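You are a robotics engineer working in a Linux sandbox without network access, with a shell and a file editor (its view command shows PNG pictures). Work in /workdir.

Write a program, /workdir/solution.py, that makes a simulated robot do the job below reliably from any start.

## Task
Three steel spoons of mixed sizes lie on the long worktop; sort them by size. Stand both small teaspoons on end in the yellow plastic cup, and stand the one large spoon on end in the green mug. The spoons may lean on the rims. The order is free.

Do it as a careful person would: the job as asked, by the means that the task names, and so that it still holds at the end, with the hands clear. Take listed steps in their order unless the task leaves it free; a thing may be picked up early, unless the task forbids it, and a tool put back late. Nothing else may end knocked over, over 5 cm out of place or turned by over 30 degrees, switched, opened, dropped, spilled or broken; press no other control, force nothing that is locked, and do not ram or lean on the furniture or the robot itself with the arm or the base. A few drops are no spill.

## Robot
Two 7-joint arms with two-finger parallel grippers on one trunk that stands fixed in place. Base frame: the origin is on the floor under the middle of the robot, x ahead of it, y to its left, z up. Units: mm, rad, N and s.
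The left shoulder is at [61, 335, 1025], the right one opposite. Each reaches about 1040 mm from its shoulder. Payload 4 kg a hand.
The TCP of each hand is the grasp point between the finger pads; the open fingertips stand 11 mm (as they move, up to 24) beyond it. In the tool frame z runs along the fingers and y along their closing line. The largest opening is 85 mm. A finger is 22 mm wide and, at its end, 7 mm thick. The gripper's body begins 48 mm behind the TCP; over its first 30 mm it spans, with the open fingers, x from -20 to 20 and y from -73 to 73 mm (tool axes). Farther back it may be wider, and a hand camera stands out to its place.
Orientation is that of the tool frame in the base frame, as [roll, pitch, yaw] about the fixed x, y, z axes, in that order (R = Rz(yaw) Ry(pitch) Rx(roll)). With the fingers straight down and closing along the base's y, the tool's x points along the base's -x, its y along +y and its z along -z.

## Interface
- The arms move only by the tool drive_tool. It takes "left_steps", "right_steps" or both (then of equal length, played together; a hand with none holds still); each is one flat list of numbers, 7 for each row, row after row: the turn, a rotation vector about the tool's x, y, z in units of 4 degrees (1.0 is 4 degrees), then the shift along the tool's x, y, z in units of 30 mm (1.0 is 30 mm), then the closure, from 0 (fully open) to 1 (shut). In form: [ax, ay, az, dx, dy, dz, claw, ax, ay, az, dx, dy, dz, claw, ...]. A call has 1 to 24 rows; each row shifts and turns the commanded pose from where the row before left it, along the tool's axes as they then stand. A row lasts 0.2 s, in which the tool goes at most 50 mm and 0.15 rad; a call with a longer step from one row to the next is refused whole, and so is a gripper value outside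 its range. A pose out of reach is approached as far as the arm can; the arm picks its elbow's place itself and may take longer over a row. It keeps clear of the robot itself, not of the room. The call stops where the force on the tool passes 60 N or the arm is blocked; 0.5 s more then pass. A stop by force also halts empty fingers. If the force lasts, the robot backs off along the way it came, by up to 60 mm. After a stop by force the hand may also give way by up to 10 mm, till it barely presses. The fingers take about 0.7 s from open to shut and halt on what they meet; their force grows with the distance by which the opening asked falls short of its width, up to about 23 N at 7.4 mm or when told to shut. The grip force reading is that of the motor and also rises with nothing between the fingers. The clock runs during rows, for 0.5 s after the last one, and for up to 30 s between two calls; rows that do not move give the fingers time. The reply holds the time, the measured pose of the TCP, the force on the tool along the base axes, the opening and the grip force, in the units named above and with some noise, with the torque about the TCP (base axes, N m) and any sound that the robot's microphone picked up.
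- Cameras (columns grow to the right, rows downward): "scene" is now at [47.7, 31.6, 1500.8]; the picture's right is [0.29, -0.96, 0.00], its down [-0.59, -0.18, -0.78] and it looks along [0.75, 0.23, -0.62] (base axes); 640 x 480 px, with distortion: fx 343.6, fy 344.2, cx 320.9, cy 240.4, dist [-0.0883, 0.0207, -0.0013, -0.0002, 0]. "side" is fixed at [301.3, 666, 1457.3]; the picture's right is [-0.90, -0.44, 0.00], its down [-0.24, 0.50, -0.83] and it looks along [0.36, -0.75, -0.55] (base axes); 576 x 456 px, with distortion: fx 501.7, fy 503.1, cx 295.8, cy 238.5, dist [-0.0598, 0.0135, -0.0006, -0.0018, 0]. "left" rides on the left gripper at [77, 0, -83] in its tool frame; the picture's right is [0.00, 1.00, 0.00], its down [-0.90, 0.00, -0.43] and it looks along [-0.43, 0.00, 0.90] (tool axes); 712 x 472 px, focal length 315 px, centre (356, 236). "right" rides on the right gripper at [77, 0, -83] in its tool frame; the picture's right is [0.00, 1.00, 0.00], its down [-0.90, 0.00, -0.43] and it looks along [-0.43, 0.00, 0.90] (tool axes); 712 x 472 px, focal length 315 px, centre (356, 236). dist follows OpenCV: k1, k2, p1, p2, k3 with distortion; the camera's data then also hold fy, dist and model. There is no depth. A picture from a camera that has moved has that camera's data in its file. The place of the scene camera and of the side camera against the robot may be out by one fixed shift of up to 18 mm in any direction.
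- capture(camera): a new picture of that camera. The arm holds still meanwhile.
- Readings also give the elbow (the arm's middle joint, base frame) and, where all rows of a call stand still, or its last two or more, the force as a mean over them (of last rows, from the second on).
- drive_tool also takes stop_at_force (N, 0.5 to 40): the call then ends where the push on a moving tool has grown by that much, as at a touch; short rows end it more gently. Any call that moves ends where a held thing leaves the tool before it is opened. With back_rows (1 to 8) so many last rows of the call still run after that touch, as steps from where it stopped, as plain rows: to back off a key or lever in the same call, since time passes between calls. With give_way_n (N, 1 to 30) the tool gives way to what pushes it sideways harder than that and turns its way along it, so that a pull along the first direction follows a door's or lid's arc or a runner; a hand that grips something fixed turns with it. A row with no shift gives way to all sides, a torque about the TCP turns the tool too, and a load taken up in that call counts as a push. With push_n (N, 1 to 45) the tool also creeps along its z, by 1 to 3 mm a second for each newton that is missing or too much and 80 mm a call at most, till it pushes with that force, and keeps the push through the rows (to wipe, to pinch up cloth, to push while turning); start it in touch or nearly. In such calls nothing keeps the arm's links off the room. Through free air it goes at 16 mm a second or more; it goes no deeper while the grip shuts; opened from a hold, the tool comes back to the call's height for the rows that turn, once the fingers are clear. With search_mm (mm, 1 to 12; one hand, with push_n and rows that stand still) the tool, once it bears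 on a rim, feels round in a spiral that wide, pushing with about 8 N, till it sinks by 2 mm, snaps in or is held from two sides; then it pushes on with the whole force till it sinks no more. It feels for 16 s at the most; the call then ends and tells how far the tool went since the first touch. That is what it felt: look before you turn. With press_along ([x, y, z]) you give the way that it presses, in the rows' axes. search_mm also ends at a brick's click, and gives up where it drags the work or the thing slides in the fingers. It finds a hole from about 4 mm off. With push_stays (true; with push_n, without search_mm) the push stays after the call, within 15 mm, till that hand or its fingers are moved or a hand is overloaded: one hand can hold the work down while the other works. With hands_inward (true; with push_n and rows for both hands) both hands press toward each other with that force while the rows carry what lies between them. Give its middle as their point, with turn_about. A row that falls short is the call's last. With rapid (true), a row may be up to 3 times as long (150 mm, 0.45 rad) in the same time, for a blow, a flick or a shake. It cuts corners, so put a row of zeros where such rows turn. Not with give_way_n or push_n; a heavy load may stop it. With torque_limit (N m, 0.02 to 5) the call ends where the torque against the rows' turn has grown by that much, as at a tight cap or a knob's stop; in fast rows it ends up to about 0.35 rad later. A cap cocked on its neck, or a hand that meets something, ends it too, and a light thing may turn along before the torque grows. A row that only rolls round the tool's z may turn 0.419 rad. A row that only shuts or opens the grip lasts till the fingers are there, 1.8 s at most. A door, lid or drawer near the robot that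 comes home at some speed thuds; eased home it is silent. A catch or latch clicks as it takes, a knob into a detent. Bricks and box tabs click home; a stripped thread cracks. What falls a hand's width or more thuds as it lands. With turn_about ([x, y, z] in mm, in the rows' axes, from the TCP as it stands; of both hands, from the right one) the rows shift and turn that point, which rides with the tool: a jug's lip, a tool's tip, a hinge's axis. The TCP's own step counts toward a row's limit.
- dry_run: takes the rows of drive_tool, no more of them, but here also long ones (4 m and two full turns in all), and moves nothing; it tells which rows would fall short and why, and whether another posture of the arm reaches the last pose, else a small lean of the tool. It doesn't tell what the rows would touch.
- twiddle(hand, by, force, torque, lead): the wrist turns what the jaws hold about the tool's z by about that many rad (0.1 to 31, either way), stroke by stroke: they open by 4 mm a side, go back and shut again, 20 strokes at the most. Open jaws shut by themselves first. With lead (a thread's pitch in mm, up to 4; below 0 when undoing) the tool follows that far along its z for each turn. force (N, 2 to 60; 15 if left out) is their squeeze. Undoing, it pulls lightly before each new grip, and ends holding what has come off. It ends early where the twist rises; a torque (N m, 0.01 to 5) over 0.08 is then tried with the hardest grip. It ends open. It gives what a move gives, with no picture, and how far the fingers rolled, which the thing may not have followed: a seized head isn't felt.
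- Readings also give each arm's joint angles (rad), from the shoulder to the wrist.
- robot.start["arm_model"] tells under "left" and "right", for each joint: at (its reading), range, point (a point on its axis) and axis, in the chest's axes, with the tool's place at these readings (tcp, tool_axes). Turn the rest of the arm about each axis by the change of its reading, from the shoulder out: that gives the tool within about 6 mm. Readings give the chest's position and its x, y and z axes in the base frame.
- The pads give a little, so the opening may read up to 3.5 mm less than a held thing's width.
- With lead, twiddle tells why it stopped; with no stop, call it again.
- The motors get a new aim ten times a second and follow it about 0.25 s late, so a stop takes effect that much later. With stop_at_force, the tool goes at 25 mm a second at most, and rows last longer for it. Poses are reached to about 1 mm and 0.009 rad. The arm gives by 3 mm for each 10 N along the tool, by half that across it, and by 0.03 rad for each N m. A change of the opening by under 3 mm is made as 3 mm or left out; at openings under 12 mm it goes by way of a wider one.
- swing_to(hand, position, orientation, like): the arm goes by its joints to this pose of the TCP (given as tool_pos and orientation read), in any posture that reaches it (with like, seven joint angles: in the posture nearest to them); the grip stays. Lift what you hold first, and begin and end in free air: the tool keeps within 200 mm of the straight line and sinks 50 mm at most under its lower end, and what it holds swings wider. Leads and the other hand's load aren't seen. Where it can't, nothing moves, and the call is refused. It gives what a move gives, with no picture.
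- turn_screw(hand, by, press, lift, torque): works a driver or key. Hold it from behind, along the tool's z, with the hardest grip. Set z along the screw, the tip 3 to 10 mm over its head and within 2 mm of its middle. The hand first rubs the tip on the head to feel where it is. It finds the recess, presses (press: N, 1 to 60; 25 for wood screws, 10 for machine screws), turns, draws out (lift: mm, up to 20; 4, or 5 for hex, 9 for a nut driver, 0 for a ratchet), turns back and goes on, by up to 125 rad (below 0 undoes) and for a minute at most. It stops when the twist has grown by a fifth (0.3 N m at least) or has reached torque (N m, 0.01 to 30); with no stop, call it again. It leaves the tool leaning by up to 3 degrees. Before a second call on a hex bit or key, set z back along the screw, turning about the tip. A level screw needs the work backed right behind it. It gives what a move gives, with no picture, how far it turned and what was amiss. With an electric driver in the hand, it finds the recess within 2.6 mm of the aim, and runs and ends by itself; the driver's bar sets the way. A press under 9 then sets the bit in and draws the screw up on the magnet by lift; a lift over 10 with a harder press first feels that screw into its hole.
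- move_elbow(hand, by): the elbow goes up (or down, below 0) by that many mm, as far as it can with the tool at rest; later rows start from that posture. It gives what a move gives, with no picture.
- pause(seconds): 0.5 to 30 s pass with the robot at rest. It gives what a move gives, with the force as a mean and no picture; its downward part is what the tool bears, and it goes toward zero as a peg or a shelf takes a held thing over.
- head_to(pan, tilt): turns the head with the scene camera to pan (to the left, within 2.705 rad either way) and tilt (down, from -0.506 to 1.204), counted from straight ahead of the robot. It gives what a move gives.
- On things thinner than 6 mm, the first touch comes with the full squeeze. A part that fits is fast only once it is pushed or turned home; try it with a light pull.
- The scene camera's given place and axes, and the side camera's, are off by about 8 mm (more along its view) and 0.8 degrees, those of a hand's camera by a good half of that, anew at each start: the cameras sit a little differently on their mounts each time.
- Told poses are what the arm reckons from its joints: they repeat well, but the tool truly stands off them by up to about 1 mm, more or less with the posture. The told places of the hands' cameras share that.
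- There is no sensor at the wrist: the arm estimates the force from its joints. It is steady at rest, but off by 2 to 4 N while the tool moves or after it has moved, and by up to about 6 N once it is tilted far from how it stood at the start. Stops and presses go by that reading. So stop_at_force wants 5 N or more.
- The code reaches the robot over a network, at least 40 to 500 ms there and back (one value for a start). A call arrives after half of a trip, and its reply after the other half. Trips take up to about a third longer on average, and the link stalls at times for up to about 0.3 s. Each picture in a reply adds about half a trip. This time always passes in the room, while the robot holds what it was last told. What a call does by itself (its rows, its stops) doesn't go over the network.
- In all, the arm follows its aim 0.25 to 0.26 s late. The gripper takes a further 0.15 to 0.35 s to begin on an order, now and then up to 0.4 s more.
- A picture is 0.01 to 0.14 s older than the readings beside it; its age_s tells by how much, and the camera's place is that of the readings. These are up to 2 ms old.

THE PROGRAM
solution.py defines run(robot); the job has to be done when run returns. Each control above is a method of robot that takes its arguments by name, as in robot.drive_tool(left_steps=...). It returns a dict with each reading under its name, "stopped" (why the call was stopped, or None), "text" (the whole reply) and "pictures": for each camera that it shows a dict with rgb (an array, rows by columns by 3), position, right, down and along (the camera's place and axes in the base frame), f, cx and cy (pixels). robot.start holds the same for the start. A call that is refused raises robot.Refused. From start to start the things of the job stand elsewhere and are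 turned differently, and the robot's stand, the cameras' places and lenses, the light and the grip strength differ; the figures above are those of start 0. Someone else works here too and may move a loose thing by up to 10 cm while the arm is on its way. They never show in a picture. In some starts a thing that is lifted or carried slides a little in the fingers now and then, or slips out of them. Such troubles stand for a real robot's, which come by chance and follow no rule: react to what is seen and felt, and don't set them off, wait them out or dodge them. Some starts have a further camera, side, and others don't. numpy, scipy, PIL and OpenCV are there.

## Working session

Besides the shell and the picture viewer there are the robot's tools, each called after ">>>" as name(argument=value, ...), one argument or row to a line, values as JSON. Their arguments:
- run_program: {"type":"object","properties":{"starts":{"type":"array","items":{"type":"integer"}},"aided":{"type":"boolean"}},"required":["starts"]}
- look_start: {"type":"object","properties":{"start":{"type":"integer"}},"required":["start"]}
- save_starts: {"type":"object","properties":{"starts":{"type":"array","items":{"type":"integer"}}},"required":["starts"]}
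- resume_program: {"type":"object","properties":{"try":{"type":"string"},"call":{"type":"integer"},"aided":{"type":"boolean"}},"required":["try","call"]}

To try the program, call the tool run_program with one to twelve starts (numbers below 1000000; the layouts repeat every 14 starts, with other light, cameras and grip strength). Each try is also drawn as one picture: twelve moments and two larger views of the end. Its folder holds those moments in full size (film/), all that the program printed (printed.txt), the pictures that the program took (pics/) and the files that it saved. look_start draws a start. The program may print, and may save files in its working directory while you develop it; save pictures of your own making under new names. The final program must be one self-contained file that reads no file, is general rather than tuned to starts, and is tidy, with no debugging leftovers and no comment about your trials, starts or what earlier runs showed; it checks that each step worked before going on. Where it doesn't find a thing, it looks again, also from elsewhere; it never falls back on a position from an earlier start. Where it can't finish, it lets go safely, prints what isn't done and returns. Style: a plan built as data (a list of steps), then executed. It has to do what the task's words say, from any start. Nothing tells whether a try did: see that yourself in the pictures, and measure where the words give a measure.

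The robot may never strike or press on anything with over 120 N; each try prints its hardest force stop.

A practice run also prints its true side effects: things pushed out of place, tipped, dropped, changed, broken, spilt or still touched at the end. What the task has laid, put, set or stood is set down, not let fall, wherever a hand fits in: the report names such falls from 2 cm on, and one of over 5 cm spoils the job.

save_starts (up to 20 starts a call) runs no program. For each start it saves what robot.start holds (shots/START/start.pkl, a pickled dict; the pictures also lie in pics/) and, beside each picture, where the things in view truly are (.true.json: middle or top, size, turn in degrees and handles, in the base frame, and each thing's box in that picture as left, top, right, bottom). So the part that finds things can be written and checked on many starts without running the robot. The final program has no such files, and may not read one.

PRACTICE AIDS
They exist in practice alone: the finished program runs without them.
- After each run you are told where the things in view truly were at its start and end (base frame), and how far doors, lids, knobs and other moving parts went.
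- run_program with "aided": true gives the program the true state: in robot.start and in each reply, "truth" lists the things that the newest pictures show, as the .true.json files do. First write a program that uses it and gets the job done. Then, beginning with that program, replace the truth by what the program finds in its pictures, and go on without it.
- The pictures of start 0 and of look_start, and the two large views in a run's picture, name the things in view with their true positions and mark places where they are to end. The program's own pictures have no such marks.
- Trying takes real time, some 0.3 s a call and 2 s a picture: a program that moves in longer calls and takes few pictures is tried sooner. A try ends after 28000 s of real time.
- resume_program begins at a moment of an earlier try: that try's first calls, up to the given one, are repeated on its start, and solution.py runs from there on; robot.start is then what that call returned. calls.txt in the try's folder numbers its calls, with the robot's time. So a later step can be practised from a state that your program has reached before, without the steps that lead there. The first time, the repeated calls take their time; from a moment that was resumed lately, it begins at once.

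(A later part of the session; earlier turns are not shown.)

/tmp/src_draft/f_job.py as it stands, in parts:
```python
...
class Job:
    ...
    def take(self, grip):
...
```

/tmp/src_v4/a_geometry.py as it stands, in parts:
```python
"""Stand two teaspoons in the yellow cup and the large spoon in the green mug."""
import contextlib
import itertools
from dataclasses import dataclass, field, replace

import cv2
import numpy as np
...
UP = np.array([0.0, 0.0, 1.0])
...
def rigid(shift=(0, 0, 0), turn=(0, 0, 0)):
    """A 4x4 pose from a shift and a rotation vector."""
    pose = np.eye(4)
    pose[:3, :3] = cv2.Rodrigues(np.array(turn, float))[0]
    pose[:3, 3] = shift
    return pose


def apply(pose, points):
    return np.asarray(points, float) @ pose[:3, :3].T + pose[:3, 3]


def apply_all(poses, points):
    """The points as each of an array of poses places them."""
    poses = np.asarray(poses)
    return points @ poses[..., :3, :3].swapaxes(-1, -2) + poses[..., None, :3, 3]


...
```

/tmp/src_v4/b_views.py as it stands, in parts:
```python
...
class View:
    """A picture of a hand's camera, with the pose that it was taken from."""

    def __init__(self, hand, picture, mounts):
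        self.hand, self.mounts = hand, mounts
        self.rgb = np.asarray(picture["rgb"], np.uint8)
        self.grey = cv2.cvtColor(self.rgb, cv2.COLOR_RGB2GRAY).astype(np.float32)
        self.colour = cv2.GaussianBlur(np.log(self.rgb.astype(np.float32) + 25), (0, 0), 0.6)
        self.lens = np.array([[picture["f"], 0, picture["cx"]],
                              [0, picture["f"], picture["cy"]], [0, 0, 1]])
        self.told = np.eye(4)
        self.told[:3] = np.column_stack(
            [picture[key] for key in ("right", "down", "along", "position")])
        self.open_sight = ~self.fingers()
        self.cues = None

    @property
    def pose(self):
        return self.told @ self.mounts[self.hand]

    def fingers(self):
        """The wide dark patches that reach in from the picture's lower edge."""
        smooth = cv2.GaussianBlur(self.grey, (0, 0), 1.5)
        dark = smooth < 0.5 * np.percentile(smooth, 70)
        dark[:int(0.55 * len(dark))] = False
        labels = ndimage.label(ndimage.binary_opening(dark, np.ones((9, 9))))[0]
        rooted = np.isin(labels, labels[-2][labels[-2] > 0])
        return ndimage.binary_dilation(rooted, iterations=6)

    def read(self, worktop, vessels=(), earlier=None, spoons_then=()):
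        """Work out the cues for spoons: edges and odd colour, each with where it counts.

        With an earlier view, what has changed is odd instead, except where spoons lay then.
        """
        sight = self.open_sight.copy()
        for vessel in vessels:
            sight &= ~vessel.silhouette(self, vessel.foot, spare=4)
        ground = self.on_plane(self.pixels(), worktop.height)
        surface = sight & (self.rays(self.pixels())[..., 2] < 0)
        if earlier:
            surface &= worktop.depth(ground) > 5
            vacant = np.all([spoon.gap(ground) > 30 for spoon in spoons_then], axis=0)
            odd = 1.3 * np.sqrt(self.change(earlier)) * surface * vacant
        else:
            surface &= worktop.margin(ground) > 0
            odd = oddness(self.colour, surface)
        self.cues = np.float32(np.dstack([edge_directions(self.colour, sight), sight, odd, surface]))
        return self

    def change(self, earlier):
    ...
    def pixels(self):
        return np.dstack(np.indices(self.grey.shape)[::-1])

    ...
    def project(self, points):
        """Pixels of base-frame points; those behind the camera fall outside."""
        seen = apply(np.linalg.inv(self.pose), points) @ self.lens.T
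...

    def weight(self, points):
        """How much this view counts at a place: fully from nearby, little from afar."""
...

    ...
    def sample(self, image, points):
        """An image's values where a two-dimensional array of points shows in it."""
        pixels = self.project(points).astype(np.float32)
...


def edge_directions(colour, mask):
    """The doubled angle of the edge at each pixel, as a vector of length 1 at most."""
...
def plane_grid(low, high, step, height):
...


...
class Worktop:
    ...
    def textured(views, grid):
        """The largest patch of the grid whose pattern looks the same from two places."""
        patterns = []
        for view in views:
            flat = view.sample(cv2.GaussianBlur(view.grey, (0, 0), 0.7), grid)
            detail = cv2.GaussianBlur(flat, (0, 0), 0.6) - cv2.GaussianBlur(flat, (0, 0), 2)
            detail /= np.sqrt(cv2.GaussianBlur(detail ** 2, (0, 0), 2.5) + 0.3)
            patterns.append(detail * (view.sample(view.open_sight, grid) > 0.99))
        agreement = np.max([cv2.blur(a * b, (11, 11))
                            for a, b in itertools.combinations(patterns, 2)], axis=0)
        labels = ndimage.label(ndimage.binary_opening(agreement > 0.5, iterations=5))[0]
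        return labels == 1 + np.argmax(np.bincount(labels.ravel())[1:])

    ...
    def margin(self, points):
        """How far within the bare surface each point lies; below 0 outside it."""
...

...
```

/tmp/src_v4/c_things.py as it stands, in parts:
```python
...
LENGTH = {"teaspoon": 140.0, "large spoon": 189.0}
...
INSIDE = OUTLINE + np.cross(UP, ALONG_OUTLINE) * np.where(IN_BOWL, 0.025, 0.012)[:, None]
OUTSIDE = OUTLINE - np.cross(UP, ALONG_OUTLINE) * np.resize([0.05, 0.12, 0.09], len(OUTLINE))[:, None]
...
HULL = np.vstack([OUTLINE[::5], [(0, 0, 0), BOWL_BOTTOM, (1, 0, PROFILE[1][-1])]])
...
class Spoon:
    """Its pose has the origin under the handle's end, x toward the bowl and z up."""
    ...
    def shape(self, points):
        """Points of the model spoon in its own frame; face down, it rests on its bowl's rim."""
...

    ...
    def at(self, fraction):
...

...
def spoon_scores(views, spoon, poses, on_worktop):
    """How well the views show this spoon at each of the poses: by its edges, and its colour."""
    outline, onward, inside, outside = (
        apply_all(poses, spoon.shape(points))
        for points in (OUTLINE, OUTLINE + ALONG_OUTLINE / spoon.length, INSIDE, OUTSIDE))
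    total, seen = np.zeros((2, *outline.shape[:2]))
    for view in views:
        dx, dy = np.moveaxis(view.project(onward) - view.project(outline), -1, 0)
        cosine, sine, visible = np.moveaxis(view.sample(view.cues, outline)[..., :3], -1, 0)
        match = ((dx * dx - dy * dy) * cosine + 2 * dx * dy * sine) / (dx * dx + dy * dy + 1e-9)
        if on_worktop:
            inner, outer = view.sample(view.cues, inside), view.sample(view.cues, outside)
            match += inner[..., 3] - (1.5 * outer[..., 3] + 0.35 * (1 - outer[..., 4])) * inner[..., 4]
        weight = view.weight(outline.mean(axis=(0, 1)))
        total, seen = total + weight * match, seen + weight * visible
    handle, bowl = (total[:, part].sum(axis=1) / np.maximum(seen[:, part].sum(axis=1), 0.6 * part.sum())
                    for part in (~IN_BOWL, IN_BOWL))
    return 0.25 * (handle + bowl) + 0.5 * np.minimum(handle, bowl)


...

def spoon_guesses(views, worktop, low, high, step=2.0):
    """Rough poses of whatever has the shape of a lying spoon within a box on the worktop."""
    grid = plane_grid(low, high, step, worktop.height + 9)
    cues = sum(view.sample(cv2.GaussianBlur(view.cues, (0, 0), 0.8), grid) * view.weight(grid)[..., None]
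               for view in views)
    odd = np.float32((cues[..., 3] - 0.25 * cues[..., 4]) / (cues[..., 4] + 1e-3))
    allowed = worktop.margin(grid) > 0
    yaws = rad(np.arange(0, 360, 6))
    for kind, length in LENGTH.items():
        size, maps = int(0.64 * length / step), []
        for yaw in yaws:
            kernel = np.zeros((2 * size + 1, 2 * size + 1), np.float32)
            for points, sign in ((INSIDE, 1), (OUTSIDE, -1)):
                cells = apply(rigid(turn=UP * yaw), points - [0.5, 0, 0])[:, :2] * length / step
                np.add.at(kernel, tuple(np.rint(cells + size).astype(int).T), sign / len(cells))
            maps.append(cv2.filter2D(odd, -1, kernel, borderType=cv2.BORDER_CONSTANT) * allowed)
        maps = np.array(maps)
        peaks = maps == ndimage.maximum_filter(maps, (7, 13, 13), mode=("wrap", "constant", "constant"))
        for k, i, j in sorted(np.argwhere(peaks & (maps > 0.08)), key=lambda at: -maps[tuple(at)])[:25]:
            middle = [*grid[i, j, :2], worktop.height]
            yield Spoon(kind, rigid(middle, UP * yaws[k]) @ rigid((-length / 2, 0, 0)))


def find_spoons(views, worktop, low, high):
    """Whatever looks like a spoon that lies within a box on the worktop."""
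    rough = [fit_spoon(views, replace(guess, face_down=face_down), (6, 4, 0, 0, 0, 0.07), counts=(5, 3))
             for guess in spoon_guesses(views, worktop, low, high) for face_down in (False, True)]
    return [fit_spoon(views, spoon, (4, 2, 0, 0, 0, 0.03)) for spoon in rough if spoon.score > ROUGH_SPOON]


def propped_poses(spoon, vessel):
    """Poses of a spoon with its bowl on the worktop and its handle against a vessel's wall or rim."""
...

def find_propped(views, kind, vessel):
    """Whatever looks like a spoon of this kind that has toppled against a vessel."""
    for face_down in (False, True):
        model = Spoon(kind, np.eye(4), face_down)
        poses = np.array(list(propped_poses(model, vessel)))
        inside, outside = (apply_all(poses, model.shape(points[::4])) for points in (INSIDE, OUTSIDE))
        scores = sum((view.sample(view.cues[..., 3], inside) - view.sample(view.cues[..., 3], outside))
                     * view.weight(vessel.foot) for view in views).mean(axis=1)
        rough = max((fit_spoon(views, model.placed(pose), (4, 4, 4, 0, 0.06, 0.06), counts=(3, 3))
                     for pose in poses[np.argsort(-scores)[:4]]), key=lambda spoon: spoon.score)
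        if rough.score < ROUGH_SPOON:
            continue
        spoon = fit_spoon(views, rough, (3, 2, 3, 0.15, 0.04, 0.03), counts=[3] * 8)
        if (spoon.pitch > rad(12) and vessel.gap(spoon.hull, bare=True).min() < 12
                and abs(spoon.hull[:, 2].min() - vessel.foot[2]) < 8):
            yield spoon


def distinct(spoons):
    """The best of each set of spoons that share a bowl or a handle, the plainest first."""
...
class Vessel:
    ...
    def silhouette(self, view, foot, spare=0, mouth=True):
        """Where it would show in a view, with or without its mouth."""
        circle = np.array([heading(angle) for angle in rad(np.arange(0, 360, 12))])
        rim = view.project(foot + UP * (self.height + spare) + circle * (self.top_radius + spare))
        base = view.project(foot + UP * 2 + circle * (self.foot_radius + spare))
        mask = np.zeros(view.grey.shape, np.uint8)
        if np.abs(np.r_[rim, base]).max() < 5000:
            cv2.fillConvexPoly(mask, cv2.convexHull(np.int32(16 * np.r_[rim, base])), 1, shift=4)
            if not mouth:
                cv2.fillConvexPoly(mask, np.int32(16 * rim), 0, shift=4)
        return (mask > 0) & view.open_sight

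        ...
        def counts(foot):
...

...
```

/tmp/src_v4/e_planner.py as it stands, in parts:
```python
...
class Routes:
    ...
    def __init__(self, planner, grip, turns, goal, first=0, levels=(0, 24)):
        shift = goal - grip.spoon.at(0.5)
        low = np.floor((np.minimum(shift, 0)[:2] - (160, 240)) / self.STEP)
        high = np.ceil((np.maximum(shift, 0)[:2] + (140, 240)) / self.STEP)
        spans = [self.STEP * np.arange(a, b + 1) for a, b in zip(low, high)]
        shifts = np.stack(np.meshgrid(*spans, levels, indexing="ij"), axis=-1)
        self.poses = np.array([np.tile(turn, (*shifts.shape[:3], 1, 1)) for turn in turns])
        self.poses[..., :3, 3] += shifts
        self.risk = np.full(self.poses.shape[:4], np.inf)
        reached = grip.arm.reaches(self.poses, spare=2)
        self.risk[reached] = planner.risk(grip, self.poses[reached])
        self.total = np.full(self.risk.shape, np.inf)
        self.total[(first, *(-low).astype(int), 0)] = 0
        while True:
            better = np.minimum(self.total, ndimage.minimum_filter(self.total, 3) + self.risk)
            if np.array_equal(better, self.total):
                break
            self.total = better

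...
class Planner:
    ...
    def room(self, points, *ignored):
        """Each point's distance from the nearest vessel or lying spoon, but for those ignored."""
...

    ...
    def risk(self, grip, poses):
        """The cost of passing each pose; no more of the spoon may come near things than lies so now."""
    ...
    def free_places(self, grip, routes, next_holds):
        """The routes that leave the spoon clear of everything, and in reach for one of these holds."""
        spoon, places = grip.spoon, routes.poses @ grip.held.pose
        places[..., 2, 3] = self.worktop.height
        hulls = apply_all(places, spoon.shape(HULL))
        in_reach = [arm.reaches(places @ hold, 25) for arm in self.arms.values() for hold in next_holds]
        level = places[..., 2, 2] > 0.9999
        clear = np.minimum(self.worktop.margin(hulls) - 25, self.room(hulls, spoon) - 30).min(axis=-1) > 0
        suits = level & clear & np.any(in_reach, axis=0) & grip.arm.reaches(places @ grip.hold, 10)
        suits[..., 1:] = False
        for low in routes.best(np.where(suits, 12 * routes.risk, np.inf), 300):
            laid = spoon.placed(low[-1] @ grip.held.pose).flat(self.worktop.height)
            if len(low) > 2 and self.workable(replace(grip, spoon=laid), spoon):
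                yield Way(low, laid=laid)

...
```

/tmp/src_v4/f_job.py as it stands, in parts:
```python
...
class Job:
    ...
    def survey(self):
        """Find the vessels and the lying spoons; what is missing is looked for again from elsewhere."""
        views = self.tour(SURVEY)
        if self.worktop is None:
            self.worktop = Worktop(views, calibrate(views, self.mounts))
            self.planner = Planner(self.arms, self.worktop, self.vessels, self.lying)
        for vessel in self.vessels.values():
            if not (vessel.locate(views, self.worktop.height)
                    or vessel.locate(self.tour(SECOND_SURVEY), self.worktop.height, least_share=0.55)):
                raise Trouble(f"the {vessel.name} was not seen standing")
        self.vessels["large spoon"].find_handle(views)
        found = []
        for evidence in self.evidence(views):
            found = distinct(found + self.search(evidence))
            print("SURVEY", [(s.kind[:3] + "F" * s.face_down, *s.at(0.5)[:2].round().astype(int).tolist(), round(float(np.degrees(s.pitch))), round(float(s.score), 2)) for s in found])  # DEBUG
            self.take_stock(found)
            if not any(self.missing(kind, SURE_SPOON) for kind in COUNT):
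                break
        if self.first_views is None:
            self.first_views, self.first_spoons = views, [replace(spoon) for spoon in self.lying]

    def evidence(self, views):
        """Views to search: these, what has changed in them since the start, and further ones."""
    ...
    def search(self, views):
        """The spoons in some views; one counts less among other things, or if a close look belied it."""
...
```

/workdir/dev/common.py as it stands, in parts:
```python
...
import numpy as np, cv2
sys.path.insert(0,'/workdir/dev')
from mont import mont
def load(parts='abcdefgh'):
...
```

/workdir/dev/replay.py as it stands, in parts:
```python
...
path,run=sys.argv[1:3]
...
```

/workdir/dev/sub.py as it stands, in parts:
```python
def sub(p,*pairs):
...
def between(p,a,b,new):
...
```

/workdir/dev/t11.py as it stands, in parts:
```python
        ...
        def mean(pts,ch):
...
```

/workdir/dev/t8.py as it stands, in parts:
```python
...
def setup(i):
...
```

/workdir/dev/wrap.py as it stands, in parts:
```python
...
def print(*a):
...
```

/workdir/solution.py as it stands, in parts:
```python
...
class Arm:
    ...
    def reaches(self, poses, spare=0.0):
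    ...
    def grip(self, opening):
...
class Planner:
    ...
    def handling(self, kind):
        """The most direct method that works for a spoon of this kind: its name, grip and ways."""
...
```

```bash
cd /workdir && cat > /tmp/ed.py <<'E'
import sys; sys.path.insert(0,'/workdir/dev')
from sub import sub, between
sub('src/a_geometry.py',('import contextlib\nimport itertools\n','import contextlib\nimport copy\nimport functools\nimport itertools\n'))
sub('src/b_views.py',
('''    """A picture of a hand's camera, with the pose that it was taken from."""
''','''    """A picture of a hand's camera, with the pose that it was taken from."""
    CUE_STEP = np.float32(1e-4)
'''),
('''        self.grey = cv2.cvtColor(self.rgb, cv2.COLOR_RGB2GRAY).astype(np.float32)
        self.colour = cv2.GaussianBlur(np.log(self.rgb.astype(np.float32) + 25), (0, 0), 0.6)
''',''),
('''    def fingers(self):
''','''    @property
    def grey(self):
        return np.float32(cv2.cvtColor(self.rgb, cv2.COLOR_RGB2GRAY))

    @property
    def colour(self):
        return cv2.GaussianBlur(np.log(np.float32(self.rgb) + 25), (0, 0), 0.6)

    def fingers(self):
'''),
('"""Work out the cues for spoons: edges and odd colour, each with where it counts.','"""This view with the cues for spoons: edges and odd colour, each with where it counts.'),
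('''        self.cues = np.float32(np.dstack([edge_directions(self.colour, sight), sight, odd, surface]))
        return self
''','''        cues = np.dstack([edge_directions(self.colour, sight), sight, np.float32(odd), surface])
        view = copy.copy(self)
        view.cues = np.int16(np.rint(cues / self.CUE_STEP))
        return view

    def cues_at(self, points):
        return cv2.remap(self.cues, np.float32(self.project(points)), None, cv2.INTER_LINEAR) * self.CUE_STEP
'''),
('np.indices(self.grey.shape)','np.indices(self.open_sight.shape)'),
('''        agreement = np.max([cv2.blur(a * b, (11, 11))
                            for a, b in itertools.combinations(patterns, 2)], axis=0)
''','''        agreement = functools.reduce(
            np.maximum, (cv2.blur(a * b, (11, 11)) for a, b in itertools.combinations(patterns, 2)))
'''))
sub('src/c_things.py',
('view.sample(view.cues, outline)','view.cues_at(outline)'),
('view.sample(view.cues, inside), view.sample(view.cues, outside)','view.cues_at(inside), view.cues_at(outside)'),
('np.zeros(view.grey.shape, np.uint8)','np.zeros(view.open_sight.shape, np.uint8)'))
between('src/c_things.py','def spoon_guesses','def find_spoons','''def peaks(maps, least):
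    """The local maxima in a ring of maps, the highest first: which map, row and column."""
    found = []
    for k, layer in enumerate(maps):
        around = np.take(maps, range(k - 3, k + 4), axis=0, mode="wrap").max(axis=0)
        tops = (layer > least) & (layer == cv2.dilate(around, np.ones((13, 13), np.uint8)))
        found += [(k, i, j) for i, j in np.argwhere(tops)]
    return sorted(found, key=lambda at: -maps[at])


def spoon_guesses(views, worktop, low, high, step=2.0):
    """Rough poses of whatever has the shape of a lying spoon within a box on the worktop."""
    grid = plane_grid(low, high, step, worktop.height + 9)
    cues = sum(view.sample(cv2.GaussianBlur(view.cues[..., 3:] * view.CUE_STEP, (0, 0), 0.8), grid)
               * view.weight(grid)[..., None] for view in views)
    odd = np.float32((cues[..., 0] - 0.25 * cues[..., 1]) / (cues[..., 1] + 1e-3))
    allowed = worktop.margin(grid) > 0
    yaws = rad(np.arange(0, 360, 6))
    maps = np.empty((len(yaws), *odd.shape), np.int16)
    for kind, length in LENGTH.items():
        size = int(0.64 * length / step)
        for k, yaw in enumerate(yaws):
            kernel = np.zeros((2 * size + 1, 2 * size + 1), np.float32)
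            for points, sign in ((INSIDE, 1), (OUTSIDE, -1)):
                cells = apply(rigid(turn=UP * yaw), points - [0.5, 0, 0])[:, :2] * length / step
                np.add.at(kernel, tuple(np.rint(cells + size).astype(int).T), sign / len(cells))
            maps[k] = cv2.filter2D(odd, -1, kernel, borderType=cv2.BORDER_CONSTANT) * allowed / View.CUE_STEP
        for k, i, j in peaks(maps, 0.08 / View.CUE_STEP)[:25]:
            middle = [*grid[i, j, :2], worktop.height]
            yield Spoon(kind, rigid(middle, UP * yaws[k]) @ rigid((-length / 2, 0, 0)))


''')
between('src/c_things.py','def find_propped','        rough = max(','''def stands_out(views, spoon, poses):
    """A quick score for a spoon at each of the poses: how much odder its colour is than that around it."""
    inside, outside = (apply_all(poses, spoon.shape(points[::4])) for points in (INSIDE, OUTSIDE))
    return sum((view.cues_at(inside) - view.cues_at(outside))[..., 3].mean(axis=1)
               * view.weight(spoon.at(0.0)) for view in views)


def find_propped(views, kind, vessel):
    """Whatever looks like a spoon of this kind that has toppled against a vessel."""
    for face_down in (False, True):
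        model = Spoon(kind, rigid(vessel.foot), face_down)
        poses = np.array(list(propped_poses(model, vessel)))
        scores = np.concatenate([stands_out(views, model, part) for part in np.array_split(poses, 16)])
''')
sub('src/e_planner.py' if False else [p for p in __import__('glob').glob('src/e_*.py')][0],
('''        reached = grip.arm.reaches(self.poses, spare=2)
        self.risk[reached] = planner.risk(grip, self.poses[reached])
''','''        for poses, risk, reached in zip(self.poses, self.risk, grip.arm.reaches(self.poses, spare=2)):
            risk[reached] = planner.risk(grip, poses[reached])
'''),
('''        hulls = apply_all(places, spoon.shape(HULL))
''','''        hulls = (apply_all(some, spoon.shape(HULL)) for some in places)
'''),
('''        clear = np.minimum(self.worktop.margin(hulls) - 25, self.room(hulls, spoon) - 30).min(axis=-1) > 0
''','''        clear = np.array([((self.worktop.margin(some) > 25) & (self.room(some, spoon) > 30)).all(axis=-1)
                          for some in hulls])
'''))
sub('src/f_job.py',
('''        for evidence in self.evidence(views):
            found = distinct(found + self.search(evidence))
''','''        for spoons in map(self.search, self.evidence(views)):
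            found = distinct(found + spoons)
'''))
E
python /tmp/ed.py && dev/build.sh final && awk 'length>110' solution.py; cp solution.py /tmp/solution_v5.py
(TOP=14 python dev/replay.py /tmp/solution_v5.py 014_start17 > /tmp/r1.txt 2>&1 &  TOP=14 python dev/replay.py /tmp/solution_v5.py 014_start19 > /tmp/r2.txt 2>&1; wait); cat /tmp/r1.txt /tmp/r2.txt
```

```text
base 119.394304
Trying again with a teaspoon: the spoon slipped out.
Trying again with a teaspoon: the spoon slipped out.
Trying again with a teaspoon: the spoon slipped out.
Done: 2 of 2 teaspoon(s) in the yellow cup.
Done: 1 of 1 large spoon(s) in the green mug.
calls 372 cpu 248 peak MB 299.536 now 286.732288
306 rigid < propped_poses < find_propped
306 propped_poses < find_propped < search
305 fingers < __init__ < look
305 rigid < tool_pose < station
305 clearing < margin < read
305 project < cues_at < spoon_scores
305 cues_at < spoon_scores < fit_spoon
305 gap < room < gaps
305 gaps < risk < __init__
305 gap < room < risk
305 clearing < gap < gaps
305 apply_all < risk < __init__
305 gap < room < exposure
305 clearing < gap < risk
base 119.754752
Trying again with a teaspoon: the spoon slipped out.
Trying again with a teaspoon: the spoon is not where it was.
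Trying again with a teaspoon: the spoon slipped out.
Trying again with a teaspoon: the spoon slipped out.
Done: 2 of 2 teaspoon(s) in the yellow cup.
Done: 1 of 1 large spoon(s) in the green mug.
calls 362 cpu 286 peak MB 285.36 now 265.728
292 rigid < propped_poses < find_propped
292 propped_poses < find_propped < search
290 project < cues_at < spoon_scores
290 cues_at < spoon_scores < fit_spoon
290 project < spoon_scores < fit_spoon
290 apply < project < cues_at
290 apply_all < spoon_scores < fit_spoon
290 apply < project < spoon_scores
290 apply_all < stands_out < find_propped
290 project < cues_at < stands_out
290 cues_at < stands_out < find_propped
290 local < at < stands_out
290 spoon_scores < fit_spoon < find_propped
290 stands_out < find_propped < search
```

```bash
cd /workdir && python - <<'E'
import pickle,numpy as np
a=pickle.load(open('/tmp/sent_solution_v4.py_014_start17.pkl','rb')); b=pickle.load(open('/tmp/sent_solution_v5.py_014_start17.pkl','rb'))
print(len(a),len(b)); w=[]
for i,((n,k),(m,l)) in enumerate(zip(a,b)):
    for key in k:
        if isinstance(k[key],list):
            if len(k[key])!=len(l[key]): print('len',i,n,key)
            else: w.append((np.abs(np.subtract(k[key],l[key])).max(),i,n,key))
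print(sorted(w)[-5:])
E
cat dev/t8.py; cat dev/t28.py
```

```text
372 372
[(np.float64(0.0), 368, 'swing_to', 'orientation'), (np.float64(0.0), 368, 'swing_to', 'position'), (np.float64(0.0), 370, 'swing_to', 'like'), (np.float64(0.0), 370, 'swing_to', 'orientation'), (np.float64(0.0), 370, 'swing_to', 'position')]
from common import *
import itertools,io,contextlib,os
S=load(); cal=pickle.load(open('/tmp/cal.pkl','rb'))
class R: pass
def setup(i):
    r=R(); r.start=pickle.load(open(f'shots/{i}/start.pkl','rb'))
    job=S.Job(r)
    views,mounts,truth=survey(S,i); z,m=cal[i]; mounts.update(m)
    job.worktop=S.Worktop(views,z); job.planner=S.Planner(job.arms,job.worktop,job.vessels,job.lying)
    for v in job.vessels.values():
        with contextlib.redirect_stdout(io.StringIO()): v.locate(views,z)
        if v.handle_reach: v.find_handle(views)
    for t in truth:
        if 'spoon' in t['name']:
            k='teaspoon' if t['size'][0]<150 else 'large spoon'
            job.lying.append(S.Spoon(k,S.rigid([*t['centre'][:2],z],S.UP*np.radians(t['yaw']))@S.rigid((-S.LENGTH[k]/2,0,0))))
    return job
def px(p): return tuple(np.int32([(500-p[1])*.45,(1080-p[0])*.45]).tolist())
def chart(job):
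    w=job.worktop; g=S.plane_grid((580,-640),(1080,500),1/.45,w.height); im=np.uint8(np.dstack([(w.margin(g)>0)*80+150]*3))[::-1,::-1].copy()
    for v in job.vessels.values(): cv2.circle(im,px(v.foot),int(v.top_radius*.45),(0,160,0) if v.handle_reach else (0,200,220),-1)
    return im
def line(im,sp,col):
    cv2.line(im,px(sp.at(0.)),px(sp.at(1.)),col,1,cv2.LINE_AA); cv2.circle(im,px(sp.at(.9)),2,col,-1)
if __name__=='__main__':
  ims=[]
  for i in range(14):
    job=setup(i); o=f'{i}'; im=chart(job)
    for kind in ('teaspoon','teaspoon','large spoon'):
        for _ in range(3):
            t=time.time()
            method,g,ways=job.planner.handling(kind); ready=method=='stand'
            if g is None: o+=' NOGRIP'; break
            o+=f' | {kind[:3]} {g.arm.hand[0]} {np.degrees(np.arcsin(g.hold[:2,2])).round().astype(int)} {time.time()-t:.0f}s'
            way=next(ways(g))
            for k,p in enumerate(way.low+way.high):
                sp=S.Spoon(kind,p@g.held.pose); h=min(1,(sp.at(.5)[2]-790)/110)
                if k%2==0 or k>len(way.low)-2: line(im,sp,(int(255*(1-h)),0 if ready else 170,int(255*h)))
            line(im,g.spoon,(0,0,0)); o+=f' n{len(way.low)}'
            if not ready: o+=' '+method; g.spoon.pose=way.laid.pose
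            else: job.lying[:]=[s for s in job.lying if s is not g.spoon]; job.vessels[kind].holds.append(way.azimuth); break
    print(o); ims.append(im)
  mont(ims,3,'v/a.png',1.0)
from t8 import *
log=pickle.load(open('runs/012_start7/log.pkl','rb'))
sv=surveys(S,'012_start7'); views,mounts,z,_=sv[0]; w=S.Worktop(views[:10],z); ves=S.vessels()
with contextlib.redirect_stdout(io.StringIO()):
    for v in ves.values(): v.locate(views[:10],z)
ves['large spoon'].find_handle(views[:10]); print(np.degrees(ves['large spoon'].handle))
e=[v.read(w,ves.values()) for v in sv[5][0][:10]]
sp=max(S.find_propped(e,'large spoon',ves['large spoon']),key=lambda s:s.score)
for i in (310,337,364,391):
    c=log[i]; v=S.View(c['kw']['camera'],c['reply']['pictures'][c['kw']['camera']],mounts)
    for vs in (ves.values(),()):
        f=S.fit_spoon([v.read(w,vs)],sp,(7,5,0,0,0,0.07)); print(i,round(f.score,2),f.at(.5)-sp.at(.5),end=' | ')
    print()
job=setup(7); job.lying[:]=[sp]; m,g,ways=job.planner.handling('large spoon'); print(m,g and (g.arm.hand,g.hold[:3,3],np.degrees(np.arcsin(g.hold[:2,2]))))
```

```bash
cd /workdir && (python dev/t8.py > /tmp/r1.txt 2>&1 & (python dev/t28.py; cd dev; python - <<'E'
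import os; os.chdir('/workdir')
import sys; sys.path.insert(0,'/workdir/dev')
from t8 import *
job=setup(0); m,g,ways=job.planner.handling('teaspoon')
print('empty', job.planner.risk(g,np.zeros((0,4,4))).shape)
E
) > /tmp/r2.txt 2>&1; wait); cat /tmp/r1.txt /tmp/r2.txt; python -m pyflakes solution.py 2>&1 | head
```

```text
0 | tea l [20  0] 1s n23 | tea l [0 0] 1s n3 shift | tea l [20  0] 1s n22 | lar r [-18   0] 0s n3 shift | lar l [20  0] 0s n25
1 | tea r [20  0] 1s n31 | tea l [0 0] 1s n7 shift | tea l [20  0] 1s n18 | lar r [-18   0] 1s n3 shift | lar l [20  0] 0s n27
2 | tea l [20  0] 1s n25 | tea r [20  0] 1s n24 | lar r [-18   8] 0s n3 shift | lar l [20  0] 0s n28
3 | tea l [20  0] 1s n33 | tea r [20  0] 1s n24 | lar r [20  0] 1s n28
4 | tea l [20  0] 1s n27 | tea r [20  0] 1s n24 | lar l [0 0] 1s n3 shift | lar l [20  0] 1s n28
5 | tea r [20  0] 1s n25 | tea l [-9  0] 1s n7 shift | tea l [20  0] 1s n22 | lar r [20  0] 0s n25
6 | tea l [-9  0] 1s n10 shift | tea l [20  0] 1s n24 | tea r [-9  0] 1s n9 shift | tea r [20  0] 1s n25 | lar r [20  0] 1s n25
7 | tea l [20  0] 1s n26 | tea r [-18   0] 1s n7 shift | tea r [20  0] 1s n24 | lar r [20  0] 1s n28
8 | tea l [20  0] 1s n23 | tea r [0 0] 1s n8 shift | tea r [20  0] 1s n24 | lar r [0 0] 1s n3 shift | lar r [20  0] 1s n24
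9 | tea r [20  0] 1s n24 | tea l [0 0] 1s n4 shift | tea l [20  0] 1s n22 | lar l [20  0] 1s n34
10 | tea l [20  0] 1s n27 | tea l [-9  0] 1s n10 shift | tea l [20  0] 0s n18 | lar l [0 8] 1s n3 shift | lar l [20  0] 0s n25
11 | tea r [10  0] 1s n15 | tea l [0 0] 1s n8 shift | tea l [20  0] 0s n18 | lar r [20  0] 1s n22
12 | tea l [0 0] 1s n7 shift | tea l [20  0] 1s n18 | tea r [0 0] 1s n9 shift | tea r [20  0] 1s n26 | lar l [20  0] 1s n33
13 | tea r [20  0] 1s n25 | tea l [0 0] 1s n5 shift | tea l [20  0] 1s n23 | lar l [-36   0] 1s n3 shift | lar r [20  0] 1s n25
180.0
310 0.71 [2.62 1.6  0.35] | 310 0.8 [ 0.33 -0.58  0.52] | 
337 0.85 [ 0.55 -4.14  2.81] | 337 0.78 [ 0.43 -2.74  1.89] | 
364 0.84 [ 0.49 -4.8   3.17] | 364 0.77 [-1.86 -1.12 -0.26] | 
391 0.88 [ 0.4  -2.32  1.62] | 391 0.85 [ 0.24 -2.44  1.61] | 
stand ('right', array([73.95,  0.  , 26.31]), array([20., -0.]))
empty (0,)
python3.13: No module named pyflakes
```

>>> run_program(
  starts=[4075,14000,14015,14030,14045,14060,14075,14090,14105,14120,14135,14150],
)

```text
start 4075: the program ran to its end; ended at 402 s after 155 calls; force stops 0; side effects: none; picture: runs/017_start4075/film.png
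truly, at the start (base frame, mm): teaspoon middle [703.0, 197.0, 797.0], turned 149.0 degrees; plastic cup middle [842.0, 53.0, 840.0], turned -168.0 degrees; spoon middle [752.0, -24.0, 799.0], turned -98.0 degrees; mug middle [902.0, -170.0, 837.0], turned -142.0 degrees; teaspoon middle [691.0, -363.0, 797.0], turned 42.0 degrees
truly, at the end (base frame, mm): teaspoon middle [850.0, 41.0, 857.0], turned 160.0 degrees; plastic cup middle [842.0, 53.0, 840.0], turned -168.0 degrees; spoon middle [938.0, -174.0, 873.0], turned 150.0 degrees; mug middle [902.0, -170.0, 837.0], turned -142.0 degrees; teaspoon middle [859.0, 64.0, 861.0], turned -151.0 degrees
truly, parts that move: corner cupboard door turns from 0 (shut) to 80 (open) degrees: 0 at the start, 0 to 0 on the way, 0 at the end; kitchen scale tare button slides from 0 (shut) to 2 (open) mm: -0 at the start, -0 to -0 on the way, -0 at the end; top drawer slides from 0 (shut) to 400 (open) mm: 0 at the start, 0 to 0 on the way, 0 at the end; middle drawer slides from 0 (shut) to 400 (open) mm: 0 at the start, 0 to 0 on the way, 0 at the end; filter cupboard door turns from 0 (shut) to 88 (open) degrees: 0 at the start, 0 to 0 on the way, 0 at the end; kettle lid turns from 0 (shut) to 82 (open) degrees: -0 at the start, -0 to -0 on the way, -0 at the end
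Done: 2 of 2 teaspoon(s) in the yellow cup.
Done: 1 of 1 large spoon(s) in the green mug.

start 14000: the program ran to its end; ended at 311 s after 134 calls; force stops 0; side effects: none; picture: runs/017_start14000/film.png
truly, at the start (base frame, mm): teaspoon middle [731.0, 241.0, 797.0], turned -124.0 degrees; plastic cup middle [834.0, 88.0, 840.0], turned -143.0 degrees; spoon middle [720.0, 20.0, 799.0], turned -90.0 degrees; mug middle [949.0, -107.0, 837.0], turned -82.0 degrees; teaspoon middle [650.0, -63.0, 797.0], turned -99.0 degrees
truly, at the end (base frame, mm): teaspoon middle [851.0, 82.0, 859.0], turned 165.0 degrees; plastic cup middle [834.0, 88.0, 840.0], turned -143.0 degrees; spoon middle [982.0, -95.0, 881.0], turned 172.0 degrees; mug middle [949.0, -107.0, 837.0], turned -82.0 degrees; teaspoon middle [844.0, 83.0, 858.0], turned 163.0 degrees
truly, parts that move: top drawer slides from 0 (shut) to 400 (open) mm: 0 at the start, 0 to 0 on the way, 0 at the end; middle drawer slides from 0 (shut) to 400 (open) mm: 0 at the start, 0 to 0 on the way, 0 at the end; filter cupboard door turns from 0 (shut) to 88 (open) degrees: 0 at the start, 0 to 0 on the way, 0 at the end
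Done: 2 of 2 teaspoon(s) in the yellow cup.
Done: 1 of 1 large spoon(s) in the green mug.

start 14015: the program ran to its end; ended at 526 s after 182 calls; force stops 0; side effects: none; picture: runs/017_start14015/film.png
truly, at the start (base frame, mm): teaspoon middle [703.0, 197.0, 797.0], turned 149.0 degrees; plastic cup middle [842.0, 53.0, 840.0], turned -168.0 degrees; spoon middle [752.0, -24.0, 799.0], turned -98.0 degrees; mug middle [902.0, -170.0, 837.0], turned -142.0 degrees; teaspoon middle [691.0, -363.0, 797.0], turned 42.0 degrees
truly, at the end (base frame, mm): teaspoon middle [859.0, 46.0, 859.0], turned 168.0 degrees; plastic cup middle [842.0, 53.0, 840.0], turned -168.0 degrees; spoon middle [942.0, -167.0, 873.0], turned 158.0 degrees; mug middle [902.0, -170.0, 837.0], turned -142.0 degrees; teaspoon middle [861.0, 62.0, 861.0], turned -147.0 degrees
truly, parts that move: corner cupboard door turns from 0 (shut) to 80 (open) degrees: 0 at the start, 0 to 0 on the way, 0 at the end; top drawer slides from 0 (shut) to 400 (open) mm: 0 at the start, 0 to 0 on the way, 0 at the end; middle drawer slides from 0 (shut) to 400 (open) mm: 0 at the start, 0 to 0 on the way, 0 at the end; filter cupboard door turns from 0 (shut) to 88 (open) degrees: 0 at the start, 0 to 0 on the way, 0 at the end; kettle lid turns from 0 (shut) to 82 (open) degrees: -0 at the start, -0 to -0 on the way, -0 at the end
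Trying again with a teaspoon: the spoon is not where it was.
Done: 2 of 2 teaspoon(s) in the yellow cup.
Done: 1 of 1 large spoon(s) in the green mug.

start 14030: the program ran to its end; ended at 303 s after 116 calls; force stops 0; side effects: none; picture: runs/017_start14030/film.png
truly, at the start (base frame, mm): teaspoon middle [786.0, 224.0, 797.0], turned -81.0 degrees; plastic cup middle [944.0, 14.0, 840.0], turned 75.0 degrees; spoon middle [770.0, 20.0, 799.0], turned -90.0 degrees; mug middle [811.0, -202.0, 837.0], turned -139.0 degrees; teaspoon middle [690.0, -75.0, 797.0], turned 94.0 degrees
truly, at the end (base frame, mm): teaspoon middle [962.0, 5.0, 860.0], turned 152.0 degrees; plastic cup middle [944.0, 14.0, 840.0], turned 75.0 degrees; spoon middle [848.0, -205.0, 873.0], turned 141.0 degrees; mug middle [811.0, -202.0, 837.0], turned -139.0 degrees; teaspoon middle [960.0, 20.0, 859.0], turned -161.0 degrees
truly, parts that move: top drawer slides from 0 (shut) to 400 (open) mm: 0 at the start, 0 to 0 on the way, 0 at the end; middle drawer slides from 0 (shut) to 400 (open) mm: 0 at the start, 0 to 0 on the way, 0 at the end; kitchen scale tare button slides from 0 (shut) to 2 (open) mm: -0 at the start, -0 to -0 on the way, -0 at the end; filter cupboard door turns from 0 (shut) to 88 (open) degrees: 0 at the start, 0 to 0 on the way, 0 at the end
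Done: 2 of 2 teaspoon(s) in the yellow cup.
Done: 1 of 1 large spoon(s) in the green mug.

start 14045: the program ran to its end; ended at 436 s after 147 calls; force stops 0; side effects: none; picture: runs/017_start14045/film.png
truly, at the start (base frame, mm): teaspoon middle [737.0, 180.0, 797.0], turned -16.0 degrees; plastic cup middle [885.0, 14.0, 840.0], turned -6.0 degrees; spoon middle [767.0, -127.0, 799.0], turned 52.0 degrees; mug middle [978.0, -160.0, 837.0], turned -156.0 degrees; teaspoon middle [711.0, -323.0, 797.0], turned -49.0 degrees
truly, at the end (base frame, mm): teaspoon middle [896.0, 8.0, 857.0], turned 171.0 degrees; plastic cup middle [885.0, 14.0, 840.0], turned -6.0 degrees; spoon middle [1028.0, -144.0, 881.0], turned -163.0 degrees; mug middle [978.0, -160.0, 837.0], turned -156.0 degrees; teaspoon middle [905.0, 19.0, 861.0], turned -162.0 degrees
truly, parts that move: filter cupboard door turns from 0 (shut) to 88 (open) degrees: 0 at the start, 0 to 0 on the way, 0 at the end; kitchen scale tare button slides from 0 (shut) to 2 (open) mm: -0 at the start, -0 to -0 on the way, -0 at the end; top drawer slides from 0 (shut) to 400 (open) mm: 0 at the start, 0 to 0 on the way, 0 at the end; kettle lid turns from 0 (shut) to 82 (open) degrees: -0 at the start, -0 to -0 on the way, -0 at the end
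Trying again with a teaspoon: the spoon is not where it was.
Done: 2 of 2 teaspoon(s) in the yellow cup.
Done: 1 of 1 large spoon(s) in the green mug.

start 14060: the program ran to its end; ended at 320 s after 135 calls; force stops 0; side effects: none; picture: runs/017_start14060/film.png
truly, at the start (base frame, mm): teaspoon middle [730.0, 437.0, 797.0], turned -64.0 degrees; plastic cup middle [825.0, 125.0, 840.0], turned 44.0 degrees; spoon middle [709.0, 84.0, 799.0], turned -88.0 degrees; mug middle [823.0, -183.0, 837.0], turned 17.0 degrees; teaspoon middle [709.0, -318.0, 797.0], turned 106.0 degrees
truly, at the end (base frame, mm): teaspoon middle [844.0, 117.0, 860.0], turned 161.0 degrees; plastic cup middle [826.0, 124.0, 840.0], turned 45.0 degrees; spoon middle [828.0, -203.0, 873.0], turned 144.0 degrees; mug middle [823.0, -183.0, 837.0], turned 17.0 degrees; teaspoon middle [840.0, 134.0, 859.0], turned -151.0 degrees
truly, parts that move: top drawer slides from 0 (shut) to 400 (open) mm: 0 at the start, 0 to 0 on the way, 0 at the end; middle drawer slides from 0 (shut) to 400 (open) mm: 0 at the start, 0 to 0 on the way, 0 at the end; kitchen scale tare button slides from 0 (shut) to 2 (open) mm: -0 at the start, -0 to -0 on the way, -0 at the end; kettle switch turns from 0 (shut) to 14 (open) degrees: 0 at the start, 0 to 0 on the way, 0 at the end; corner cupboard door turns from 0 (shut) to 80 (open) degrees: 0 at the start, 0 to 0 on the way, 0 at the end; filter cupboard door turns from 0 (shut) to 88 (open) degrees: 0 at the start, 0 to 0 on the way, 0 at the end; kettle lid turns from 0 (shut) to 82 (open) degrees: -0 at the start, -0 to -0 on the way, -0 at the end
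Done: 2 of 2 teaspoon(s) in the yellow cup.
Done: 1 of 1 large spoon(s) in the green mug.

start 14075: the program ran to its end; ended at 374 s after 133 calls; force stops 0; side effects: none; picture: runs/017_start14075/film.png
truly, at the start (base frame, mm): teaspoon middle [773.0, 146.0, 797.0], turned 126.0 degrees; plastic cup middle [941.0, -42.0, 840.0], turned -172.0 degrees; spoon middle [755.0, -92.0, 799.0], turned 77.0 degrees; mug middle [881.0, -210.0, 837.0], turned -96.0 degrees; teaspoon middle [756.0, -420.0, 797.0], turned -95.0 degrees
truly, at the end (base frame, mm): teaspoon middle [957.0, -47.0, 858.0], turned 165.0 degrees; plastic cup middle [941.0, -42.0, 840.0], turned -172.0 degrees; spoon middle [909.0, -189.0, 872.0], turned -173.0 degrees; mug middle [881.0, -210.0, 837.0], turned -96.0 degrees; teaspoon middle [960.0, -34.0, 861.0], turned -160.0 degrees
truly, parts that move: corner cupboard door turns from 0 (shut) to 80 (open) degrees: 0 at the start, 0 to 0 on the way, 0 at the end; filter cupboard door turns from 0 (shut) to 88 (open) degrees: 0 at the start, 0 to 0 on the way, 0 at the end; top drawer slides from 0 (shut) to 400 (open) mm: 0 at the start, 0 to 0 on the way, 0 at the end; kitchen scale tare button slides from 0 (shut) to 2 (open) mm: -0 at the start, -0 to -0 on the way, -0 at the end; middle drawer slides from 0 (shut) to 400 (open) mm: 0 at the start, 0 to 0 on the way, 0 at the end
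Done: 2 of 2 teaspoon(s) in the yellow cup.
Done: 1 of 1 large spoon(s) in the green mug.

start 14090: the program ran to its end; ended at 398 s after 150 calls; force stops 0; side effects: none; picture: runs/017_start14090/film.png
truly, at the start (base frame, mm): teaspoon middle [782.0, 295.0, 797.0], turned -163.0 degrees; plastic cup middle [855.0, 18.0, 840.0], turned -163.0 degrees; spoon middle [733.0, 8.0, 799.0], turned 65.0 degrees; mug middle [896.0, -270.0, 837.0], turned 157.0 degrees; teaspoon middle [801.0, -486.0, 797.0], turned 148.0 degrees
truly, at the end (base frame, mm): teaspoon middle [872.0, 9.0, 860.0], turned 153.0 degrees; plastic cup middle [855.0, 18.0, 840.0], turned -163.0 degrees; spoon middle [940.0, -278.0, 873.0], turned 180.0 degrees; mug middle [896.0, -270.0, 837.0], turned 157.0 degrees; teaspoon middle [864.0, 23.0, 856.0], turned 179.0 degrees
truly, parts that move: top drawer slides from 0 (shut) to 400 (open) mm: 0 at the start, 0 to 0 on the way, 0 at the end; middle drawer slides from 0 (shut) to 400 (open) mm: 0 at the start, 0 to 0 on the way, 0 at the end; kitchen scale tare button slides from 0 (shut) to 2 (open) mm: -0 at the start, -0 to -0 on the way, -0 at the end; kettle switch turns from 0 (shut) to 14 (open) degrees: 0 at the start, 0 to 0 on the way, 0 at the end; corner cupboard door turns from 0 (shut) to 80 (open) degrees: 0 at the start, 0 to 0 on the way, 0 at the end; filter cupboard door turns from 0 (shut) to 88 (open) degrees: 0 at the start, 0 to 0 on the way, 0 at the end; kettle lid turns from 0 (shut) to 82 (open) degrees: -0 at the start, -0 to -0 on the way, -0 at the end
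Done: 2 of 2 teaspoon(s) in the yellow cup.
Done: 1 of 1 large spoon(s) in the green mug.

start 14105: the program ran to its end; ended at 591 s after 198 calls; force stops 0; side effects: none; picture: runs/017_start14105/film.png
truly, at the start (base frame, mm): teaspoon middle [691.0, 372.0, 797.0], turned -72.0 degrees; plastic cup middle [840.0, 60.0, 840.0], turned 85.0 degrees; spoon middle [708.0, -37.0, 799.0], turned 48.0 degrees; mug middle [821.0, -238.0, 837.0], turned -175.0 degrees; teaspoon middle [823.0, -383.0, 797.0], turned 148.0 degrees
truly, at the end (base frame, mm): teaspoon middle [859.0, 55.0, 860.0], turned 162.0 degrees; plastic cup middle [840.0, 60.0, 840.0], turned 85.0 degrees; spoon middle [866.0, -236.0, 873.0], turned -170.0 degrees; mug middle [821.0, -238.0, 837.0], turned -175.0 degrees; teaspoon middle [854.0, 66.0, 859.0], turned -160.0 degrees
truly, parts that move: top drawer slides from 0 (shut) to 400 (open) mm: 0 at the start, 0 to 0 on the way, 0 at the end; middle drawer slides from 0 (shut) to 400 (open) mm: 0 at the start, 0 to 0 on the way, 0 at the end; kitchen scale tare button slides from 0 (shut) to 2 (open) mm: -0 at the start, -0 to -0 on the way, -0 at the end; kettle switch turns from 0 (shut) to 14 (open) degrees: 0 at the start, 0 to 0 on the way, 0 at the end; kettle lid turns from 0 (shut) to 82 (open) degrees: -0 at the start, -0 to -0 on the way, -0 at the end; corner cupboard door turns from 0 (shut) to 80 (open) degrees: 0 at the start, 0 to 0 on the way, 0 at the end; filter cupboard door turns from 0 (shut) to 88 (open) degrees: 0 at the start, 0 to 0 on the way, 0 at the end
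Trying again with a teaspoon: the spoon is not where it was.
Trying again with a teaspoon: a finger met something above the worktop.
Done: 2 of 2 teaspoon(s) in the yellow cup.
Done: 1 of 1 large spoon(s) in the green mug.

start 14120: the program ran to its end; ended at 385 s after 151 calls; force stops 0; side effects: none; picture: runs/017_start14120/film.png
truly, at the start (base frame, mm): teaspoon middle [696.0, 367.0, 797.0], turned -99.0 degrees; plastic cup middle [807.0, 49.0, 840.0], turned -4.0 degrees; spoon middle [730.0, -101.0, 799.0], turned -81.0 degrees; mug middle [880.0, -240.0, 837.0], turned 179.0 degrees; teaspoon middle [716.0, -311.0, 797.0], turned 157.0 degrees
truly, at the end (base frame, mm): teaspoon middle [824.0, 40.0, 860.0], turned 153.0 degrees; plastic cup middle [807.0, 49.0, 840.0], turned -4.0 degrees; spoon middle [924.0, -235.0, 873.0], turned -172.0 degrees; mug middle [880.0, -240.0, 837.0], turned 179.0 degrees; teaspoon middle [821.0, 57.0, 858.0], turned -162.0 degrees
truly, parts that move: top drawer slides from 0 (shut) to 400 (open) mm: 0 at the start, 0 to 0 on the way, 0 at the end; middle drawer slides from 0 (shut) to 400 (open) mm: 0 at the start, 0 to 0 on the way, 0 at the end; kitchen scale tare button slides from 0 (shut) to 2 (open) mm: -0 at the start, -0 to -0 on the way, -0 at the end; filter cupboard door turns from 0 (shut) to 88 (open) degrees: 0 at the start, 0 to 0 on the way, 0 at the end; kettle switch turns from 0 (shut) to 14 (open) degrees: 0 at the start, 0 to 0 on the way, 0 at the end; corner cupboard door turns from 0 (shut) to 80 (open) degrees: 0 at the start, 0 to 0 on the way, 0 at the end; kettle lid turns from 0 (shut) to 82 (open) degrees: -0 at the start, -0 to -0 on the way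, -0 at the end
Done: 2 of 2 teaspoon(s) in the yellow cup.
Done: 1 of 1 large spoon(s) in the green mug.

start 14135: the program ran to its end; ended at 341 s after 134 calls; force stops 0; side effects: none; picture: runs/017_start14135/film.png
truly, at the start (base frame, mm): teaspoon middle [750.0, 378.0, 797.0], turned -119.0 degrees; plastic cup middle [824.0, 83.0, 840.0], turned -61.0 degrees; spoon middle [692.0, 108.0, 799.0], turned -70.0 degrees; mug middle [862.0, -115.0, 837.0], turned 16.0 degrees; teaspoon middle [684.0, -226.0, 797.0], turned -41.0 degrees
truly, at the end (base frame, mm): teaspoon middle [840.0, 76.0, 859.0], turned 165.0 degrees; plastic cup middle [824.0, 83.0, 840.0], turned -61.0 degrees; spoon middle [867.0, -135.0, 872.0], turned 146.0 degrees; mug middle [862.0, -115.0, 837.0], turned 16.0 degrees; teaspoon middle [841.0, 93.0, 860.0], turned -149.0 degrees
truly, parts that move: filter cupboard door turns from 0 (shut) to 88 (open) degrees: 0 at the start, 0 to 0 on the way, 0 at the end; top drawer slides from 0 (shut) to 400 (open) mm: 0 at the start, 0 to 0 on the way, 0 at the end; kitchen scale tare button slides from 0 (shut) to 2 (open) mm: -0 at the start, -0 to -0 on the way, -0 at the end; middle drawer slides from 0 (shut) to 400 (open) mm: 0 at the start, 0 to 0 on the way, 0 at the end; kettle switch turns from 0 (shut) to 14 (open) degrees: 0 at the start, 0 to 0 on the way, 0 at the end; kettle lid turns from 0 (shut) to 82 (open) degrees: -0 at the start, -0 to -0 on the way, -0 at the end
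Done: 2 of 2 teaspoon(s) in the yellow cup.
Done: 1 of 1 large spoon(s) in the green mug.

start 14150: the program ran to its end; ended at 360 s after 151 calls; force stops 0; side effects: none; picture: runs/017_start14150/film.png
truly, at the start (base frame, mm): teaspoon middle [731.0, 289.0, 797.0], turned 176.0 degrees; plastic cup middle [813.0, 129.0, 840.0], turned -114.0 degrees; spoon middle [720.0, 70.0, 799.0], turned -90.0 degrees; mug middle [921.0, -10.0, 837.0], turned 74.0 degrees; teaspoon middle [640.0, -32.0, 797.0], turned -88.0 degrees
truly, at the end (base frame, mm): teaspoon middle [826.0, 126.0, 859.0], turned 168.0 degrees; plastic cup middle [813.0, 129.0, 840.0], turned -114.0 degrees; spoon middle [942.0, -27.0, 873.0], turned 178.0 degrees; mug middle [921.0, -10.0, 837.0], turned 74.0 degrees; teaspoon middle [831.0, 124.0, 860.0], turned 170.0 degrees
truly, parts that move: filter cupboard door turns from 0 (shut) to 88 (open) degrees: 0 at the start, 0 to 0 on the way, 0 at the end; top drawer slides from 0 (shut) to 400 (open) mm: 0 at the start, 0 to 0 on the way, 0 at the end; middle drawer slides from 0 (shut) to 400 (open) mm: 0 at the start, 0 to 0 on the way, 0 at the end
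Done: 2 of 2 teaspoon(s) in the yellow cup.
Done: 1 of 1 large spoon(s) in the green mug.
```

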